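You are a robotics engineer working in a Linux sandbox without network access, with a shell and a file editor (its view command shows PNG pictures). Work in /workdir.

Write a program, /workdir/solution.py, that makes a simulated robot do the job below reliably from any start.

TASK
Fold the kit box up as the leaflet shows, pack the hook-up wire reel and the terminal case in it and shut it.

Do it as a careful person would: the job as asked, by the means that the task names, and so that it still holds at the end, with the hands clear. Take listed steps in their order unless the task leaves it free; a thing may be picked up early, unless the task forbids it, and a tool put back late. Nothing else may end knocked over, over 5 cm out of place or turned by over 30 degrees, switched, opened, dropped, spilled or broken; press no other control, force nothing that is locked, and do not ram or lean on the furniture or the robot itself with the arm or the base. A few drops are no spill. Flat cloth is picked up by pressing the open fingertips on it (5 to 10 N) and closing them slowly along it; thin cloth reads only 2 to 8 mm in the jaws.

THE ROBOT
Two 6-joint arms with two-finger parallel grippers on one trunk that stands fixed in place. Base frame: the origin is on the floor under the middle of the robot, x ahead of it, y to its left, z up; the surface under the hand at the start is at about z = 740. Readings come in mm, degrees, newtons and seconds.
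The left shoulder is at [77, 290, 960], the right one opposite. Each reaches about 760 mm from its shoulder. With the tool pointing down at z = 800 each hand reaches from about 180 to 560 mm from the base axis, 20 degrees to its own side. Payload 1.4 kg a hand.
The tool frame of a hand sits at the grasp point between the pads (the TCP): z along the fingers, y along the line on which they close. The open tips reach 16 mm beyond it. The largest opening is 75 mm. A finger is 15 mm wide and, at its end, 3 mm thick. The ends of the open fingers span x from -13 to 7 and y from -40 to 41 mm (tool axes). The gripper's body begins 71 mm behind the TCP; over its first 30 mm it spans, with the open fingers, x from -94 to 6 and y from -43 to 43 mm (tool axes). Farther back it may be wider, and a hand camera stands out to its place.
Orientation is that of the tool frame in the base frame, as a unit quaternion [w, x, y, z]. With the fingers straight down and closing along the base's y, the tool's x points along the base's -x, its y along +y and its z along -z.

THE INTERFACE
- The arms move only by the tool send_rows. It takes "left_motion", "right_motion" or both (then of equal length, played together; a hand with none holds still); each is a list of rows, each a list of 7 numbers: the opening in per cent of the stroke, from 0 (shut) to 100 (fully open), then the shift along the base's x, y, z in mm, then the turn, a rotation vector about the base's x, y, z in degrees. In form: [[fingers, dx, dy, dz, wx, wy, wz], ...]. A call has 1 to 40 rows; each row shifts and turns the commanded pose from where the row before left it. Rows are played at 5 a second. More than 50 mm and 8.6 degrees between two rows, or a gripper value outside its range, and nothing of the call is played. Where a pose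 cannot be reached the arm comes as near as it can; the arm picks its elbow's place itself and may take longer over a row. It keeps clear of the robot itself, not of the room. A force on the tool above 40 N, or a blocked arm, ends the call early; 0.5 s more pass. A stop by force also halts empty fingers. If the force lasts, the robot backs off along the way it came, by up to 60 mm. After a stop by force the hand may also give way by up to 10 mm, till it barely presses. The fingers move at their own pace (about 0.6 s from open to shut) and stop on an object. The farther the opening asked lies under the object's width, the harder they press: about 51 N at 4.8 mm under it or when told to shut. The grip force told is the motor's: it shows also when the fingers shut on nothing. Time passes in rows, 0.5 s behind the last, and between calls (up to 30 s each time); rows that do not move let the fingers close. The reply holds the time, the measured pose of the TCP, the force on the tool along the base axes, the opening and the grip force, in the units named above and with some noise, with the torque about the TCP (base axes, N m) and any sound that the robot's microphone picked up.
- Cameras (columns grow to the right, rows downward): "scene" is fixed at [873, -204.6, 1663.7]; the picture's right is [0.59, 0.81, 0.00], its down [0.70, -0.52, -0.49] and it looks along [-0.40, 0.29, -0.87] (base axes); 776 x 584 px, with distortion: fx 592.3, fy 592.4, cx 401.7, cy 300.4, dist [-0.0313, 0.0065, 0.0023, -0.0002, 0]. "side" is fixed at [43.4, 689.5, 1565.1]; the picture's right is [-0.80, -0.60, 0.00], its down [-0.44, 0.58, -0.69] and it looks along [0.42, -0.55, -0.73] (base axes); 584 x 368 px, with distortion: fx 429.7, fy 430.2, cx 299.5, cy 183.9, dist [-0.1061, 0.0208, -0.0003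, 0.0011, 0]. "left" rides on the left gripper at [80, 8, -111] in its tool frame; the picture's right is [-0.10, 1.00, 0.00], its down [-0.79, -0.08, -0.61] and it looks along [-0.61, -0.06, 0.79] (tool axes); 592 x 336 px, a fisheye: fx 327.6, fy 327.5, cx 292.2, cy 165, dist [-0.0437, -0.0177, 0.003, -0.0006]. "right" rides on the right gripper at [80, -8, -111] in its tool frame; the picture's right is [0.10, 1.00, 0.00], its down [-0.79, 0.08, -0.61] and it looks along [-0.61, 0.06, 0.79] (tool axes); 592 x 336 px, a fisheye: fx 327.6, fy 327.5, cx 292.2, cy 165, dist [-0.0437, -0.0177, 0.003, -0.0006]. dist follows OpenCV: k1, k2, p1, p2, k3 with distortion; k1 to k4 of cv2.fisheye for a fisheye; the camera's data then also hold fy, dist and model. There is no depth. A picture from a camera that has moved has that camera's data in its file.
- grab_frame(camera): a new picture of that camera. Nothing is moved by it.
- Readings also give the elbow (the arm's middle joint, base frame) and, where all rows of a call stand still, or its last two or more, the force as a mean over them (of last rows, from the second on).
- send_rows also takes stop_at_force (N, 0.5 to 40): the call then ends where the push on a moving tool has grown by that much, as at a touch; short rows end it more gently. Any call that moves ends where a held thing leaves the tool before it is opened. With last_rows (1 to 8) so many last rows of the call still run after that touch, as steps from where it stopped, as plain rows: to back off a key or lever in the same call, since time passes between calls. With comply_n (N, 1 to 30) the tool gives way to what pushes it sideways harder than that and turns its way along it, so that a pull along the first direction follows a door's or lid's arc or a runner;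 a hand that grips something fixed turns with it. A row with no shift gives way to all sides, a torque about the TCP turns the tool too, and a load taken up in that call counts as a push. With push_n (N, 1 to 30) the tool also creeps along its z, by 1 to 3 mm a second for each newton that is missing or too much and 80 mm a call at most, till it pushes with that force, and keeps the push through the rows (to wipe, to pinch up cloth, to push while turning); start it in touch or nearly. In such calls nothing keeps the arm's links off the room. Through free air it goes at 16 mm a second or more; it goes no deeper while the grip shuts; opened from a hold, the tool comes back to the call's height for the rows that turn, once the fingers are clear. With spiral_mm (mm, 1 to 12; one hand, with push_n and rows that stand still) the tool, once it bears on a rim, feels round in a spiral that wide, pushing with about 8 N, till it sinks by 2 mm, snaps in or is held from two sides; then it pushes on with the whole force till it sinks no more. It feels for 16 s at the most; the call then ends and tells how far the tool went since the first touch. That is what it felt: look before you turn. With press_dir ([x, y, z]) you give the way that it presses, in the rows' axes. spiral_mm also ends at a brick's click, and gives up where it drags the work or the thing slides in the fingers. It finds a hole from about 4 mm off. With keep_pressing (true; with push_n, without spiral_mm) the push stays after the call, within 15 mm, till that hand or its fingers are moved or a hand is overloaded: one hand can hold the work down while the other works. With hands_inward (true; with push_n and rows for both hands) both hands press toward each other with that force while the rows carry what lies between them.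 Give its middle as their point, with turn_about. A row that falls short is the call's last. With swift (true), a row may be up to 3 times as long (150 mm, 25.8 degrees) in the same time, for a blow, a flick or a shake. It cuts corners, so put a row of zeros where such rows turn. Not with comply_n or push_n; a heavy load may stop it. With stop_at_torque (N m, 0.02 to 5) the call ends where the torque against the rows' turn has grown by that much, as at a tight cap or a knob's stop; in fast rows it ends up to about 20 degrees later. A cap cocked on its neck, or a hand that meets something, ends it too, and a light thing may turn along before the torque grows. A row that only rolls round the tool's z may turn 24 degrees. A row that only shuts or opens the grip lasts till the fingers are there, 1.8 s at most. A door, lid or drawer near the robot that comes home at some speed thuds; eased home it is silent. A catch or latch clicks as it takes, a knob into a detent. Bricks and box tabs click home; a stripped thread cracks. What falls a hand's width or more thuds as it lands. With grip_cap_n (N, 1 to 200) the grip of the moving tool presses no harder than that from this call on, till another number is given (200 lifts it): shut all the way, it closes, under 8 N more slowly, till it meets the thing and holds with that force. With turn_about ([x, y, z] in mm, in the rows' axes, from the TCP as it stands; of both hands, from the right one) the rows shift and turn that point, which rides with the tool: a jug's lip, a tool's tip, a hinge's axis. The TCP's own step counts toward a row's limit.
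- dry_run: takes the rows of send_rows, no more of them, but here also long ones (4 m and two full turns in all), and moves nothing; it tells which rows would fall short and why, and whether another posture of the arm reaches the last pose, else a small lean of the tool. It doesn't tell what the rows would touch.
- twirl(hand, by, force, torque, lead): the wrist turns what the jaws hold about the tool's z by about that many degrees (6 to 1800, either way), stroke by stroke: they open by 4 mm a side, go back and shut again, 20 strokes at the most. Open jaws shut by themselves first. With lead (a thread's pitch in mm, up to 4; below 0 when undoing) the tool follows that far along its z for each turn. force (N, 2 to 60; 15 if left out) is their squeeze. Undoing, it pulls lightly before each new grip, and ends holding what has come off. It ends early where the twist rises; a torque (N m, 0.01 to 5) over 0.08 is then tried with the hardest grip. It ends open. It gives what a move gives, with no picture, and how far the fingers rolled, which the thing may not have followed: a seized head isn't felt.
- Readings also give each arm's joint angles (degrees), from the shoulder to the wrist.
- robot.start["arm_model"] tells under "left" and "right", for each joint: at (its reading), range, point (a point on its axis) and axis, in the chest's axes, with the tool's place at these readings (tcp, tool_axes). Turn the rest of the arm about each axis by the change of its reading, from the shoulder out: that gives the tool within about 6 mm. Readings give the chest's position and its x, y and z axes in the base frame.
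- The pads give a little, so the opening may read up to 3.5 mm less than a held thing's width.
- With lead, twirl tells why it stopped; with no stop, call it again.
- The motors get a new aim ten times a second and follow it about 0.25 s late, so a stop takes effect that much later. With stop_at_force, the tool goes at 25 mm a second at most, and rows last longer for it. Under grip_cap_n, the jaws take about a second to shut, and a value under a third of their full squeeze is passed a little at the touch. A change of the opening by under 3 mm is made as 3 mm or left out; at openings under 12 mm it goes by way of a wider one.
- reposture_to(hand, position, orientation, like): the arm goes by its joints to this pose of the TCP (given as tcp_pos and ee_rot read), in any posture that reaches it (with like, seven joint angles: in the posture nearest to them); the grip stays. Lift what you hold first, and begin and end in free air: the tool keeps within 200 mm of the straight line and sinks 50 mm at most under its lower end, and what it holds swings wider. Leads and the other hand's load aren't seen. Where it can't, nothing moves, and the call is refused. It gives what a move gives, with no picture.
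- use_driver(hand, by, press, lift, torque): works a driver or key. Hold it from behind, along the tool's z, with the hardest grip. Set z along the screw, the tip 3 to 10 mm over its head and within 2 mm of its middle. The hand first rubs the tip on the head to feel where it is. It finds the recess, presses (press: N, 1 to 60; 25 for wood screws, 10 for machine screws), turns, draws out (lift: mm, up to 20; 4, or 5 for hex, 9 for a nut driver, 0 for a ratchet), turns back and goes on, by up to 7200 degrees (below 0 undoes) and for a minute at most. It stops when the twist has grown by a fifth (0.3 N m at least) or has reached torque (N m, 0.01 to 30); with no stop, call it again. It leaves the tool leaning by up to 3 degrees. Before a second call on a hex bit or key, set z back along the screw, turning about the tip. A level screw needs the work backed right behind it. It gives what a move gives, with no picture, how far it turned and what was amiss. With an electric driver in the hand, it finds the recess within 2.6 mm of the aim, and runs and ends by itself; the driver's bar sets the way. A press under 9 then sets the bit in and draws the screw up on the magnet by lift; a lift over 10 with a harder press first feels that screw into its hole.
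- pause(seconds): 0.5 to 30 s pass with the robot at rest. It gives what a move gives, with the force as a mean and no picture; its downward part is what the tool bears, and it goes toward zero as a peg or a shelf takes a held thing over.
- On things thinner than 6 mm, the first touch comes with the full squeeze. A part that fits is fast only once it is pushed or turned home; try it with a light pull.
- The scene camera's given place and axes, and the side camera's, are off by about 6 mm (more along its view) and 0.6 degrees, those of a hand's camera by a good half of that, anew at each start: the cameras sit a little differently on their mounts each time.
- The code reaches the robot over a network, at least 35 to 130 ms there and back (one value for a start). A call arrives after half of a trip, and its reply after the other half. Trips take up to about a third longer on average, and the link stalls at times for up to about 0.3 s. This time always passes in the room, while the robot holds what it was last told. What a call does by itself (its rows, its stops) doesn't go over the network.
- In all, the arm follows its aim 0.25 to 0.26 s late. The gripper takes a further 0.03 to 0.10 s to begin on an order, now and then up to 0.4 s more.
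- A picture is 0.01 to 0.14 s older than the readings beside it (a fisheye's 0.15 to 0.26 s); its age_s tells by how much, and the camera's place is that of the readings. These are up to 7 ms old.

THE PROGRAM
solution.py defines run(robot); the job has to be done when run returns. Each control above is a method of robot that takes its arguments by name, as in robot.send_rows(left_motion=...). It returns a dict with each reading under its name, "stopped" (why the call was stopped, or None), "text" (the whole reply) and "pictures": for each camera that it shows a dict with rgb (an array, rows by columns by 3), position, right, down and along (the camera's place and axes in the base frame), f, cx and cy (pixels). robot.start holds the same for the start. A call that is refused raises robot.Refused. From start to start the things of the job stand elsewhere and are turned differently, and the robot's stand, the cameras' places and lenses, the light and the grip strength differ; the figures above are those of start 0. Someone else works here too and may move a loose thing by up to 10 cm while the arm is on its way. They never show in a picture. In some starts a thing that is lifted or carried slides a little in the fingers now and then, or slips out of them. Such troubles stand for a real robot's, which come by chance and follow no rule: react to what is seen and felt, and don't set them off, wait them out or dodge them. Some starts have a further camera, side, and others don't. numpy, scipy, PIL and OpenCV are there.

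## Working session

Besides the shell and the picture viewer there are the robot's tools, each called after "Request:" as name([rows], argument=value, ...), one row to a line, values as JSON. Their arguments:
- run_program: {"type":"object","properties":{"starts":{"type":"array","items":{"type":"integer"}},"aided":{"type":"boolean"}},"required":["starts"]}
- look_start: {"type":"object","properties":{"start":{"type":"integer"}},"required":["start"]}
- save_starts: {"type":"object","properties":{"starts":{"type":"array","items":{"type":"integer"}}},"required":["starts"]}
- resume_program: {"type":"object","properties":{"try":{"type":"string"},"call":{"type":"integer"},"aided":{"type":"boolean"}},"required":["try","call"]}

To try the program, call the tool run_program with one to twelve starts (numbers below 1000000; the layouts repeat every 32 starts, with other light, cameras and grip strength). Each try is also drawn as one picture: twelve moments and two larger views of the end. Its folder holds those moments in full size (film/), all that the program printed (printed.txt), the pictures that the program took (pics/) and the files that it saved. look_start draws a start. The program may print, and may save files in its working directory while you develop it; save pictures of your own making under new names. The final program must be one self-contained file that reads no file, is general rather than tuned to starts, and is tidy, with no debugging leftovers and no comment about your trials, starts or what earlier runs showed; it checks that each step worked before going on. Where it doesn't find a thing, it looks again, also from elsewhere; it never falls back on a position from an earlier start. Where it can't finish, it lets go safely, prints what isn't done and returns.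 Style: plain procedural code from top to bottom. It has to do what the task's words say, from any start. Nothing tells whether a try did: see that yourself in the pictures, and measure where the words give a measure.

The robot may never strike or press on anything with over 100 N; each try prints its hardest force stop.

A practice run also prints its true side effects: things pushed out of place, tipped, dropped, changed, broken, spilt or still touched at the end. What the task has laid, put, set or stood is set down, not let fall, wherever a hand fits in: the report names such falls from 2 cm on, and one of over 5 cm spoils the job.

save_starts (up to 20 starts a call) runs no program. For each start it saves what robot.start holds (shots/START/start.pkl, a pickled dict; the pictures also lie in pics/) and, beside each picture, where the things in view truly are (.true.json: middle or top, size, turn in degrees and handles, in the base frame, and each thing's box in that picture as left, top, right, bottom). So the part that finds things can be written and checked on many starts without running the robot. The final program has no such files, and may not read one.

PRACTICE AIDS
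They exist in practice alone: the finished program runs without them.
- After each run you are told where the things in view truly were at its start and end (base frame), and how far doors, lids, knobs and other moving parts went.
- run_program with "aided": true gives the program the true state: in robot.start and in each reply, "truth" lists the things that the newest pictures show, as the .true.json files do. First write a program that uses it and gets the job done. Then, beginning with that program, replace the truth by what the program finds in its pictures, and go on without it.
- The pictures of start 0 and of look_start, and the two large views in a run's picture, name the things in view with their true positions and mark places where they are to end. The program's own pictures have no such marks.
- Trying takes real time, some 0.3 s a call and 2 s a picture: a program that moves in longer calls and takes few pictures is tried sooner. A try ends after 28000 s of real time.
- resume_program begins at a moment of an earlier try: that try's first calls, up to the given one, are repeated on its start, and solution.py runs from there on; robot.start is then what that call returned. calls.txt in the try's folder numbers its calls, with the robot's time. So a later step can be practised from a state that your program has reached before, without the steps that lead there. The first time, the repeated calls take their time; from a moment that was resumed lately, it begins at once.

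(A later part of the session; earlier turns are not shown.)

```bash
cd /workdir; cat core.py
```

```text
import re
from types import SimpleNamespace

import cv2
import numpy as np
from scipy.spatial.transform import Rotation

S = SimpleNamespace()
LEFT, RIGHT = 1, -1
NAME = {LEFT: "left", RIGHT: "right"}
TABLE = 740.0
RAD = np.pi / 180


class Setback(Exception):
    """A step has gone wrong; it may be tried again."""


class GiveUp(Exception):
    """The job can't be finished."""


# ---------------------------------------------------------------- geometry

def vec(*a):
    return np.array(a, float)


def unit(a):
    return np.asarray(a, float) / np.linalg.norm(a)


def turn(degrees):
    return Rotation.from_rotvec(np.asarray(degrees, float) * RAD).as_matrix()


def turn_of(R):
    return Rotation.from_matrix(R).as_rotvec() / RAD


def rx(a):
    return turn([a, 0, 0])


def ry(a):
    return turn([0, a, 0])


def rz(a):
    return turn([0, 0, a])


def cos(a):
    return np.cos(a * RAD)


def sin(a):
    return np.sin(a * RAD)


DOWN = np.diag([-1.0, 1.0, -1.0])
TIP = vec(0, 0, 16)
APEX = vec(5.3, 39.4, 16)

# ---------------------------------------------------------------- the blank


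def mirrored(outline):
    return [(u, -v) for u, v in outline[::-1]]


def whole(half):
    return half + mirrored(half)


SIDE = [(63.3, 81.5), (63.3, 129.4), (-63.3, 129.4), (-63.3, 81.5)]
FRONT_EAR = [(-63.3, 127.4), (-103, 127.4), (-122.3, 117.4), (-122.3, 84.2), (-63.3, 84.2)]
BACK_EAR = [(63.3, 84.2), (118.8, 84.2), (118.8, 117), (99, 127.4), (63.3, 127.4)]
WING = [(231, 77), (216.3, 116.9), (166, 116.9), (143, 105.2), (127.6, 92.7), (120.2, 77)]
INNER = [(-121.5, 78), (-166, 75.4), (-166, 62), (-169, 61), (-169, 29), (-166, 28)]
SLOT = [(-62.2, 26.2), (-62.2, 62.8), (-57.6, 62.8), (-57.6, 26.2)]
# panel: parent, point on the crease, axis of the crease, outline, numbers of the edges that show
PANELS = {
    "base": (None, (0, 0), (1, 0), whole([(66.6, 81.5), (-66.6, 81.5)]), []),
    "left side": ("base", (0, 81.5), (1, 0), SIDE, [1]),
    "right side": ("base", (0, -81.5), (-1, 0), mirrored(SIDE), [1]),
    "left front ear": ("left side", (-63.3, 0), (0, 1), FRONT_EAR, [0, 1, 2, 3]),
    "right front ear": ("right side", (-63.3, 0), (0, 1), mirrored(FRONT_EAR), [0, 1, 2, 3]),
    "left back ear": ("left side", (63.3, 0), (0, -1), BACK_EAR, [0, 1, 2, 3]),
    "right back ear": ("right side", (63.3, 0), (0, -1), mirrored(BACK_EAR), [0, 1, 2, 3]),
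    "front wall": ("base", (-66.6, 0), (0, 1), whole([(-66.6, 82), (-114.6, 82)]), [0, 2]),
    "wall top": ("front wall", (-114.6, 0), (0, 1), whole([(-114.6, 78), (-121.5, 78)]), [0, 2]),
    "inner wall": ("wall top", (-121.5, 0), (0, 1), whole(INNER), [0, 1, 3, 5, 7, 9, 10]),
    "back wall": ("base", (66.6, 0), (0, -1), whole([(114.5, 81), (66.6, 81)]), [0, 2]),
    "lid": ("back wall", (114.5, 0), (0, -1), whole([(237.6, 77), (114.5, 77)]), [0, 1, 2, 3]),
    "left lid wing": ("lid", (0, 77), (1, 0), WING, [0, 1, 2, 3, 4]),
    "right lid wing": ("lid", (0, -77), (-1, 0), mirrored(WING), [0, 1, 2, 3, 4]),
    "lid flap": ("lid", (237.6, 0), (0, -1), whole([(277.5, 61), (237.6, 72)]), [0, 2, 3]),
}
PARTS = list(PANELS)


def edge_samples():
    """Points along the edges that show: panel, u, v and the edge's direction."""
    rows = []
    for k, (_, _, _, outline, cut) in enumerate(PANELS.values()):
        edges = [(outline[i], outline[(i + 1) % len(outline)]) for i in cut]
        if k == 0:
            edges = [(s[i], s[(i + 1) % 4]) for s in (SLOT, mirrored(SLOT)) for i in range(4)]
        for a, b in edges:
            a, d = vec(*a), vec(*b) - a
            length = np.linalg.norm(d)
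            n = max(1, int((length - 2) / 4))
            rows += [[k, *(a + unit(d) * (1 + (length - 2) * (i + 0.5) / n)), *unit(d)] for i in range(n)]
    return np.array(rows)


def half_planes(outline):
    p = cv2.convexHull(np.float32(outline))[:, 0]
    d = np.roll(p, -1, 0) - p
    n = np.c_[d[:, 1], -d[:, 0]] / np.linalg.norm(d, axis=1)[:, None]
    return np.c_[n, (n * p).sum(1)]


def creases_above(part):
    return [] if part == "base" else [part] + creases_above(PANELS[part][0])


SAMPLES = edge_samples()
OWNER = SAMPLES[:, 0].astype(int)
HULLS = [half_planes(p[3]) for p in PANELS.values()]
CARRIES = np.array([[a in creases_above(b) for a in PARTS] for b in PARTS])
CREASE_AT = np.array([[*p[1], 0.0] for p in PANELS.values()])
CREASE_AXIS = np.array([[*p[2], 0.0] for p in PANELS.values()])


def panel_frames(angles):
    """Rotation and origin of every panel in the box's frame."""
    folds = turn(CREASE_AXIS * angles[:, None])
    Rs, ts = [np.eye(3)], [vec(0, 0, 1.5)]
    for k in range(1, len(PARTS)):
        up = PARTS.index(PANELS[PARTS[k]][0])
        ts.append(ts[up] + Rs[up] @ (CREASE_AT[k] - folds[k] @ CREASE_AT[k]))
        Rs.append(Rs[up] @ folds[k])
    return np.array(Rs), np.array(ts)


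# ---------------------------------------------------------------- what is believed
# One Kalman state: for each arm its joint offsets, its stand's shift and its camera's
# mount; then the box's place and turn; then the angle of every crease.

ARM = {LEFT: 0, RIGHT: 15}
BOX = slice(30, 33)
FOLD = slice(33, 33 + len(PARTS))
ARM_SPREAD = [0.7, 0.7, 0.7, 3, 3, 3, 8, 8, 8, 2.5, 2.5, 2.5, 0.35, 0.35, 0.35]


def fold(part):
    return S.x[FOLD][PARTS.index(part)]


def believe(index, value, spread):
    S.x[index] = value
    S.P[index, :] = S.P[:, index] = 0
    S.P[index, index] = spread ** 2


def expect(part, angle, spread):
    believe(FOLD.start + PARTS.index(part), angle, spread)


def doubt_box(mm, degrees):
    S.P[BOX, BOX] += np.diag([mm, mm, degrees]) ** 2


def box_frame(x=None):
    cx, cy, yaw = (S.x if x is None else x)[BOX]
    return vec(cx, cy, TABLE), rz(yaw)


# ---------------------------------------------------------------- the arms

JOINTS = [0, 1, 3, 4, 5, 6]
STIFFNESS = vec(70, 70, 70, 10, 11, 10) * RAD
FLEX = vec(0.15, 0.05, 0.02, 0.75, 0, 0)
FRICTION = vec(0.25, 0.85, 0.5, 0.42, 0.41, 0.45)
BACKLASH = vec(0.17, 0, 0, 0, 0, 0)


def joint_frames(h, q):
    """TCP, tool axes, and each joint's point and axis, for joint angles in degrees."""
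    arm = S.arm[h]
    R, t, points, axes = np.eye(3), np.zeros(3), [], []
    for point, axis, Q in zip(arm.points, arm.axes, turn(arm.axes * (q - arm.at)[:, None])):
        points.append(R @ point + t)
        axes.append(R @ axis)
        t, R = t + R @ (point - Q @ point), R @ Q
    return R @ arm.tcp + t, R @ arm.tool, np.array(points), np.array(axes)


def forward(h, q):
    """Pose of the point between the fingertips, and its Jacobian (mm and degrees by degrees)."""
    p, R, points, axes = joint_frames(h, q)
    p = p + R @ TIP
    return p, R, np.vstack([np.cross(axes, p - points).T * RAD, axes.T])


def inverse(h, p, R, q):
    """Joint angles near q for a pose of the fingertips, and how far they miss it."""
    scale = vec(1, 1, 1, 5, 5, 5)
    for _ in range(30):
        p0, R0, J = forward(h, q)
        miss = np.r_[p - p0, turn_of(R @ R0.T)] * scale
        if np.abs(miss).max() < 0.005:
            break
        J = J * scale[:, None]
        step = np.linalg.solve(J.T @ J + 0.002 * np.eye(6), J.T @ miss)
        q = q + step * min(1, 20 / np.abs(step).max())
    return q, np.linalg.norm(miss)


def read_pose(h):
    w, x, y, z = S.reply[NAME[h] + "_ee_rot"]
    R = Rotation.from_quat([x, y, z, w]).as_matrix()
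    return vec(*S.reply[NAME[h] + "_tcp_pos"]) + R @ TIP, R


def read_joints(h):
    return inverse(h, *read_pose(h), vec(*S.reply[NAME[h] + "_joint angles"])[JOINTS])[0]


def true_pose(h, q, x=None):
    """Where the fingertips really are when the motors read q."""
    x = (S.x if x is None else x)[ARM[h]:]
    p, R, _ = forward(h, q + x[:6] - S.arm[h].slack)
    return p + x[6:9], R


def width_of(h):
    return S.reply[NAME[h] + "_gripper_width"]


def take_readings(h):
    """Makes the measured pose the wanted one, as the robot does after a stop."""
    arm = S.arm[h]
    arm.q, arm.sent = read_joints(h), read_pose(h)
    arm.wrench, arm.slack = np.zeros(6), np.zeros(6)


def set_up(robot):
    S.robot, S.reply, S.arm, S.tint = robot, robot.start, {}, {}
    S.clicks, S.aloft, S.unsure, S.item = 0, 0, [], {}
    S.x = np.zeros(FOLD.stop)
    S.P = np.diag(np.r_[ARM_SPREAD, ARM_SPREAD, 10, 10, 3, np.full(len(PARTS), 0.01)] ** 2)
    chest = vec(*robot.start["chest position"])
    for h, name in NAME.items():
        model = robot.start["arm_model"][name]
        axes = np.array(model["axis"])[JOINTS]
        S.arm[h] = SimpleNamespace(
            at=vec(*model["at"])[JOINTS], range=np.array(model["range"])[JOINTS],
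            points=np.array(model["point"])[JOINTS] + chest, axes=axes / np.linalg.norm(axes, axis=1)[:, None],
            tcp=vec(*model["tcp"]) + chest, tool=Rotation.from_matrix(np.array(model["tool_axes"]).T).as_matrix(),
            width=min(75.0, width_of(h)), heading=np.zeros(6), looked_from=np.zeros(6), adrift=False)
        take_readings(h)


def way(point, R, width, force=(0, 0, 0), finger=0, torque=(0, 0, 0), side=LEFT, frame=None):
    """A waypoint, given in the box's frame and mirrored for side=RIGHT.

    point is the middle between the fingertips, or the tip of finger +1 or -1; force acts there."""
    origin, B = frame or box_frame()
    M = np.diag([1.0, side, 1.0])
    lever = R @ vec(0, finger * width / 2, 0)
    torque = np.cross(lever / 1000, force) + torque
    return (origin + B @ M @ (point - lever), B @ M @ R @ M, width,
            np.r_[B @ M @ force, side * B @ M @ torque])


ROOM = (np.zeros(3), np.eye(3))


def here(h):
    arm = S.arm[h]
    return (*true_pose(h, arm.q), arm.width, arm.wrench)


def rows_to(h, p, R, width, wrench):
    """Rows that aim the soft joints past a pose by their friction and by the load they are to bear."""
    arm, x = S.arm[h], S.x[ARM[h]:]
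    before = arm.q + x[:6] - arm.slack
    q, miss = inverse(h, p - x[6:9], R, before)
    if miss > 2 or np.any(q - x[:6] < arm.range[:, 0] - 3) or np.any(q - x[:6] > arm.range[:, 1] + 3):
        raise Setback(f"the {NAME[h]} hand can't reach {p.round()}")
    J = forward(h, q)[2]
    torque = J[:3].T @ wrench[:3] / RAD / 1000 + J[3:].T @ wrench[3:]
    arm.heading = np.clip(arm.heading + (q - before) / 0.1, -1, 1)
    arm.slack = FLEX * torque + BACKLASH * np.tanh((torque + 0.3 * arm.heading) / 0.1)
    arm.q, arm.width, arm.wrench = q - x[:6] + arm.slack, width, wrench
    p, R, _ = forward(h, arm.q + FRICTION * arm.heading + torque / STIFFNESS)
    shift = p - R @ TIP - (arm.sent[0] - arm.sent[1] @ TIP)
    row = np.r_[width / 0.75, shift, turn_of(R @ arm.sent[1].T)]
    arm.sent = p, R
    return row


def plan_rows(paths, speed, spin, ramp):
    """The rows of each hand, and for each row the number of the waypoint it heads for."""
    rows, legs_of = {h: [] for h in paths}, []
    for leg, goals in enumerate(zip(*paths.values())):
        legs = {h: (here(h), goal) for h, goal in zip(paths, goals)}
        n = max(int(np.ceil(max(np.linalg.norm(b[0] - a[0]) / speed, np.linalg.norm(turn_of(b[1] @ a[1].T)) / spin,
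                                np.linalg.norm(b[3][:3] - a[3][:3]) / ramp, 1e-3))) for a, b in legs.values())
        for t in np.arange(1, n + 1) / n:
            step = {h: rows_to(h, a[0] + (b[0] - a[0]) * t, turn(turn_of(b[1] @ a[1].T) * t) @ a[1],
                               a[2] + (b[2] - a[2]) * t, a[3] + (b[3] - a[3]) * t) for h, (a, b) in legs.items()}
            parts = 1 + int(max(max(np.linalg.norm(r[1:4]) / 48, np.linalg.norm(r[4:]) / 8.3) for r in step.values()))
            legs_of += [leg] * parts
            for h, r in step.items():
                rows[h] += [[float(np.clip(r[0], 0, 100)), *(r[1:] / parts).tolist()]] * parts
    return rows, legs_of


def move(paths, speed=25, spin=6, ramp=4, rest=0, carrying=False, **options):
    """Moves one hand or both along waypoints; speed, spin and ramp are mm, degrees and N a row."""
    before = {h: dict(vars(S.arm[h])) for h in paths}
    try:
        rows, legs_of = plan_rows(paths, speed, spin, ramp)
    except Setback:
        for h in paths:
            vars(S.arm[h]).update(before[h])
        raise
    for h in paths:
        rows[h] += [rows[h][-1][:1] + [0.0] * 6] * rest
    for first in range(0, len(legs_of) + rest, 40):
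        S.reply = S.robot.send_rows(**{NAME[h] + "_motion": r[first:first + 40] for h, r in rows.items()}, **options)
        S.clicks += "".join(re.findall("heard:.*", S.reply["text"])).count("click")
        trouble = S.reply["stopped"] or ("a pose is out of reach" if "out of reach" in S.reply["text"] else None)
        if trouble:
            for h in paths:
                take_readings(h)
                S.arm[h].adrift, S.arm[h].width = True, rows[h][first][0] * 0.75
            row = re.search(r"stopped in row (\d+)", S.reply["text"])
            if carrying or "left the tool" not in trouble or not row:
                raise Setback(trouble)
            leg = legs_of[min(first + int(row[1]), len(legs_of)) - 1]
            return move({h: path[leg:] for h, path in paths.items()}, speed, spin, ramp, rest, **options)


def resync(h):
    """After a stop, in free air, makes the robot's commanded pose agree with ours again."""
    if S.arm[h].adrift:
        p, R = S.arm[h].sent
        try:
            S.reply = S.robot.reposture_to(hand=NAME[h], position=(p - R @ TIP).tolist(), like=S.reply[NAME[h] + "_joint angles"],
                                           orientation=np.roll(Rotation.from_matrix(R).as_quat(), 1).tolist())
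            S.arm[h].adrift = False
        except S.robot.Refused:
            pass


def lag(h):
    """How far the fingertips are from where they are wanted, in the box's frame."""
    return box_frame()[1].T @ (true_pose(h, read_joints(h))[0] - here(h)[0])


# ---------------------------------------------------------------- seeing

def lens(cam, X):
    x, y, z = X[..., 0], X[..., 1], X[..., 2]
    k = cam["dist"]
    if cam["model"] == "fisheye":
        r = np.hypot(x, y) + 1e-9
        th = np.minimum(np.arctan2(r, z), 1.4)
        d = th * np.polyval([k[3], k[2], k[1], k[0], 1], th * th) / r
        a, b = x * d, y * d
    else:
        x, y = x / z, y / z
        r2 = x * x + y * y
        s = np.polyval([k[4], k[1], k[0], 1], r2)
        a = x * s + 2 * k[2] * x * y + k[3] * (r2 + 2 * x * x)
        b = y * s + k[2] * (r2 + 2 * y * y) + 2 * k[3] * x * y
    return np.stack([cam["f"] * a + cam["cx"], cam["fy"] * b + cam["cy"]], -1)


def picture(source):
    """A new picture of a hand's camera or of a fixed one, white-balanced on the blue table."""
    name = NAME.get(source, source)
    cam = dict(S.robot.grab_frame(camera=name)["pictures"][name], hand=source if source in NAME else None)
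    cam["eye"] = vec(*cam["position"])
    cam["axes"] = Rotation.from_matrix(np.array([cam["right"], cam["down"], cam["along"]]).T).as_matrix()
    cam["soft"] = cv2.GaussianBlur(cam["rgb"].astype(np.float32), (0, 0), 0.7)
    if cam["hand"]:
        p, R = read_pose(source)
        cam.update(q=read_joints(source), mount=(R.T @ (cam["eye"] - p), R.T @ cam["axes"]), width=width_of(source))
    if name not in S.tint:
        colours = seen_at(cam, cam["soft"], grid((260, 700, 10), (-400, 400, 10), (TABLE, TABLE, 1))[None])[0]
        colours = colours[(colours.max(1) > 70) & (colours.max(1) < 250)]
        warm = colours[:, 0] / colours[:, 2]
        table = np.median(colours[warm <= np.percentile(warm, 35)], 0)
        S.tint[name] = np.float32(vec(0.8, 1, 1.11) * table[1] / table)
    cam["soft"] *= S.tint[name]
    cam.update(colour_maps(cam["soft"]))
    return cam


def colour_maps(rgb):
    """Where a picture shows the table, the card, something white and something red."""
    red, green, blue = np.moveaxis(rgb, -1, 0)
    warm = (red - blue) / (red + blue + 10)
    table = (warm < -0.08) & (green > 1.12 * red) & (green > 40)
    level = np.median(green[table]) if table.any() else 130
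    maps = dict(table=table, card=(warm > 0.13) & (warm < 0.5) & (green > blue) & (green > 0.66 * red) & (red > 45),
                white=(warm > -0.08) & (warm < 0.13) & (green > 0.75 * level), red=(red > 1.55 * green) & (red > 60))
    return {name: cv2.GaussianBlur(np.float32(m), (0, 0), 1) for name, m in maps.items()}


def grid(*ranges):
    return np.stack(np.meshgrid(*[np.arange(a, b + step / 2, step) for a, b, step in ranges]), -1).reshape(-1, len(ranges))


def seen_at(cam, image, points):
    """What an image holds at rows of points in the room; zero out of view."""
    eye, axes = camera_in_room(cam, S.x)
    rays = (points - eye) @ axes
    px = np.float32(lens(cam, rays))
    px[rays[..., 2] < 0.45 * np.linalg.norm(rays, axis=-1)] = -9
    return cv2.remap(image, px, None, cv2.INTER_LINEAR)


def placed(points, poses):
    """Points of a thing on the table, for each of its poses (x, y, turn)."""
    c, s, (u, v, z) = cos(poses[:, 2:]), sin(poses[:, 2:]), points.T
    return np.dstack([poses[:, :1] + c * u - s * v, poses[:, 1:2] + s * u + c * v, TABLE + z + 0 * c])


def search(cam, marks, middle, span, step):
    """The pose in which a thing's marks (points, colour, weight) best suit a picture, and its score."""
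    span, step = vec(*span), vec(*step)
    for _ in range(3):
        poses = middle + grid(*zip(-span, span, step))
        score = np.concatenate([sum(weight * seen_at(cam, cam[colour], placed(points, some)).mean(1) for points, colour, weight in marks)
                                for some in np.array_split(poses, len(poses) // 5000 + 1)])
        middle, span, step = poses[score.argmax()], step * (span > 0), step / 3
    return middle, score.max()


def mount_of(cam, x):
    x = x[ARM[cam["hand"]]:]
    return cam["mount"][0] + x[9:12], turn(x[12:15]) @ cam["mount"][1]


def camera_in_room(cam, x):
    if not cam["hand"]:
        return cam["eye"], cam["axes"]
    p, R = true_pose(cam["hand"], cam["q"], x)
    eye, axes = mount_of(cam, x)
    return p + R @ eye, R @ axes


def camera_in_box(cam, x):
    (origin, B), (eye, axes) = box_frame(x), camera_in_room(cam, x)
    return B.T @ (eye - origin), B.T @ axes


def find_fingertips(cam):
    """Fixes a hand camera's mount by the two open fingertips, seen against the card."""
    def predict(x):
        eye, axes = mount_of(cam, x)
        return lens(cam, (np.array([APEX * [1, -1, 1], APEX]) - TIP - eye) @ axes).ravel()

    seen = []
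    for px in predict(S.x).reshape(2, 2):
        x0, y0 = np.int32(px) - [35, 28]
        light = cv2.resize(cam["soft"][y0:y0 + 70, x0:x0 + 70].max(2), None, fx=4, fy=4)
        dark, bright = np.percentile(light[180:], 8), np.median(light[:100])
        _, labels, stats, _ = cv2.connectedComponentsWithStats(np.uint8(light < (dark + bright) / 2))
        if bright < 1.7 * dark or len(stats) < 2:
            return False
        ys, xs = np.nonzero(labels == 1 + np.argmax(stats[1:, 4]))
        top = ys < ys.min() + 12
        seen += [x0 + xs[top].mean() / 4 - 0.375, y0 + ys[top].mean() / 4 - 0.375]
    miss = seen - predict(S.x)
    H = np.array([predict(S.x + 0.1 * e) - predict(S.x) for e in np.eye(len(S.x))]).T / 0.1
    spread = H @ S.P @ H.T + 0.8 ** 2 * np.eye(4)
    if miss @ np.linalg.solve(spread, miss) > 25:
        return False
    gain = S.P @ H.T @ np.linalg.inv(spread)
    S.x, S.P = S.x + gain @ miss, S.P - gain @ H @ S.P
    return True


def covered(Rs, ts, eye, P, own):
    """Which points have another panel in front of them, and which have one behind them."""
    front, behind = np.zeros(len(P), bool), np.zeros(len(P), bool)
    for k, hull in enumerate(HULLS):
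        e = Rs[k].T @ (eye - ts[k])
        D = (P - ts[k]) @ Rs[k] - e
        t = (np.sign(e[2]) * 1.5 - e[2]) / np.where(abs(D[:, 2]) < 1e-6, 1e-6, D[:, 2])
        hit = (((e[:2] + D[:, :2] * t[:, None]) @ hull[:, :2].T - hull[:, 2]).max(1) < 0.5) & (own != k) & (t > 0)
        front |= hit & (t < 0.99)
        behind |= hit & (t > 1.01)
    return front, behind


def edges_in_view(cam, eye, axes, angles):
    """The edge samples that a camera should show, with their pixels and outward normals."""
    Rs, ts = panel_frames(angles)
    R = Rs[OWNER]
    face = np.sign(((eye - ts[OWNER]) * R[:, :, 2]).sum(1))
    local = np.c_[SAMPLES[:, 1:3], 1.5 * face]
    P = np.einsum("nij,nj->ni", R, local) + ts[OWNER]
    along = np.einsum("nij,nj->ni", R[:, :, :2], SAMPLES[:, 3:5])
    px = lens(cam, (P - eye) @ axes)
    d = lens(cam, (P + along - eye) @ axes) - px
    out = lens(cam, (P + np.cross(along, R[:, :, 2]) - eye) @ axes) - px
    normal = np.c_[d[:, 1], -d[:, 0]] / (np.linalg.norm(d, axis=1)[:, None] + 1e-9)
    normal *= np.sign((normal * out).sum(1))[:, None]
    sight = (eye - P) / np.linalg.norm(eye - P, axis=1)[:, None]
    front, behind = covered(Rs, ts, eye, P, OWNER)
    ok = ~front & np.all((px > 3) & (px < vec(*cam["rgb"].shape[1::-1]) - 4), axis=1)
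    ok &= (abs((sight * R[:, :, 2]).sum(1)) > 0.15) & (((P - eye) @ axes)[:, 2] > 20)
    ok &= (OWNER != PARTS.index("lid")) | (angles[PARTS.index("lid flap")] > 45) & (face < 0)
    return SimpleNamespace(owner=OWNER[ok], local=local[ok], px=px[ok], normal=normal[ok], on_card=behind[ok])


def seek_edges(cam, view, reach):
    """Searches along each normal for the card's edge; gives where it is and whether it was found."""
    steps = np.arange(-reach - 5, reach + 6)
    X = np.float32(view.px[:, None] + view.normal[:, None] * steps[None, :, None])
    across = np.float32(view.normal[:, ::-1] * [1, -1])[:, None]
    red, green, blue = np.moveaxis(sum(
        cv2.remap(cam["soft"], X + across * j, None, cv2.INTER_LINEAR, borderMode=cv2.BORDER_REPLICATE)
        for j in (-1, 0, 1)) / 3, 2, 0)
    warm = (red - blue) / (red + blue + 10)
    card = (warm > 0.11) & (warm < 0.5) & (green > blue) & (green > 0.66 * red) & (red > 45)
    finger = (warm < 0.11) & (warm > -0.07) & (red + green + blue < 200)
    tone = red - 0.4 * blue

    def at(A, j):
        return A[:, 5 + j:len(steps) - 5 + j]

    drop = (at(tone, -1) - at(tone, 1)) / (at(tone, -3) + 15)
    drop = np.where(view.on_card[:, None], np.maximum(drop, -0.7 * drop), drop)
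    drop = drop * (at(card, -3) & ~(at(finger, 3) & at(finger, 5)))
    best = np.argmax(drop * np.exp(-0.5 * (steps[5:-5] / (0.9 * reach)) ** 2), 1)
    i, j = np.arange(len(best)), np.clip(best, 1, 2 * reach - 1)
    a, b, c = drop[i, j - 1], drop[i, j], drop[i, j + 1]
    offset = j - reach + np.clip(0.5 * (a - c) / np.minimum(a - 2 * b + c, -1e-6), -1, 1)
    return view.px + view.normal * offset[:, None], (b > 0.12) & (best == j)


def fit_box(cam, reaches, wobble, pose):
    """Fits the box's edges in a picture, starting from a pose. Gives the new state, its covariance and the edges that match."""
    n = len(S.x)
    prior = np.zeros((n + 6, n + 6))
    prior[:n, :n] = S.P
    prior[n:, n:] = np.diag(np.repeat([0.4, 0.08] if cam["hand"] else [6, 0.6], 3) * wobble) ** 2
    weight0, x0 = np.linalg.inv(prior), np.r_[S.x, np.zeros(6)]

    def camera(x):
        eye, axes = camera_in_box(cam, x)
        return eye + x[n:n + 3], turn(x[n + 3:]) @ axes

    x, moves = x0.copy(), np.zeros((6, n + 6))
    x[BOX] = pose
    eye, axes = camera(x)
    for i in [*range(FOLD.start), *range(n, n + 6)]:
        e, a = camera(x + 0.01 * np.eye(n + 6)[i])
        moves[:, i] = np.r_[e - eye, turn_of(a @ axes.T)] / 0.01
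    for reach in reaches:
        view = edges_in_view(cam, *camera(x), x[FOLD])
        if len(view.px) < 10:
            return S.x, S.P, view.owner[:0], view.owner
        seen, found = seek_edges(cam, view, reach)
        for _ in range(4):
            (eye, axes), (Rs, ts) = camera(x), panel_frames(x[FOLD])
            P = np.einsum("nij,nj->ni", Rs[view.owner], view.local) + ts[view.owner]
            px = lens(cam, (P - eye) @ axes)
            miss = ((seen - px) * view.normal).sum(1)
            G = np.stack([((lens(cam, (P + 0.1 * e - eye) @ axes) - px) * view.normal).sum(1) for e in np.eye(3)], 1) / 0.1
            H = -np.c_[G, np.cross(P - eye, G) * RAD] @ moves
            pivots, hinges = np.einsum("kij,kj->ki", Rs, CREASE_AT) + ts, np.einsum("kij,kj->ki", Rs, CREASE_AXIS)
            H[:, FOLD] = (np.cross(P[:, None] - pivots, G[:, None]) * hinges).sum(2) * CARRIES[view.owner] * RAD
            w = found / (1 + (miss / (reach / 4)) ** 2) / (0.4 * reach) ** 2
            weight = weight0 + H.T @ (H * w[:, None])
            x = x + np.linalg.solve(weight, H.T @ (w * miss) + weight0 @ (x0 - x))
    cam["fitted"] = camera(x)
    return x[:n], np.linalg.inv(weight)[:n, :n], view.owner[found & (abs(miss) < 1.5)], view.owner


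NEAR, WIDE = (12, 8, 5, 3, 3), (30, 20, 12, 8, 5, 3, 3)
SPAN = (112, 112, 30)
FACES = np.array([[k, *p, 0] for k, hull in enumerate(HULLS) for p in grid((-160, 272, 18), (-117, 117, 18))
                  if (hull[:, :2] @ p - hull[:, 2]).max() < -2])


def box_marks():
    (Rs, ts), owner = panel_frames(S.x[FOLD]), FACES[:, 0].astype(int)
    points = np.einsum("nij,nj->ni", Rs[owner], FACES[:, 1:]) + ts[owner]
    return [(points, "card", 1), (points, "table", -1)]


def share_off_box(cam):
    """How much of the believed box lies over bare table in a picture."""
    points = placed(box_marks()[0][0], S.x[None, BOX])
    card, table = (seen_at(cam, cam[colour], points).sum() for colour in ("card", "table"))
    return table / (card + table + 1)


def reconsider(cam, name):
    """Tries a crease at all angles, and keeps the one that best suits a picture."""
    fits, k = [], PARTS.index(name)
    for angle in range(0, 110, 15):
        expect(name, angle, 10)
        x, _, matched, expected = fit_box(cam, WIDE, 1, S.x[BOX])
        fits.append((len(matched) - 0.2 * len(expected), x[FOLD][k]))
    expect(name, max(fits)[1], 5)


def look(h, reaches=NEAR, unsure=()):
    """Takes a picture with a hand's camera and corrects the state by it; seeks the box if it isn't where believed."""
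    cam, arm, first = picture(h), S.arm[h], ARM[h]
    drift = np.minimum(abs(cam["q"] - arm.looked_from), 40) * vec(0.001, 0.001, 0.001, 0.004, 0.004, 0.004)
    S.P[first:first + 6, first:first + 6] += np.diag(drift ** 2)
    arm.looked_from, wobble = cam["q"], 1 + np.linalg.norm(arm.wrench[:3]) / 4
    if unsure:
        S.x[BOX] = search(cam, box_marks(), S.x[BOX], SPAN, (14, 14, 6))[0]
    for name in unsure:
        reconsider(cam, name)
    fit = fit_box(cam, reaches, wobble, S.x[BOX])
    if share_off_box(cam) > 0.08 or len(fit[2]) < 0.22 * len(fit[3]):
        pose, sure = search(cam, box_marks(), S.x[BOX], SPAN, (14, 14, 6))[0], S.P.copy()
        doubt_box(np.linalg.norm((pose - S.x[BOX])[:2]), abs(pose[2] - S.x[BOX][2]))
        fit = max(fit, *(fit_box(cam, WIDE, wobble, start) for start in (pose, S.x[BOX])), key=lambda found: len(found[2]))
        S.P = sure
    if len(fit[2]) < 0.12 * len(fit[3]) + 5:
        raise Setback("the box doesn't look as it should")
    S.x, S.P, cam["matched"], cam["expected"] = fit
    return cam
```

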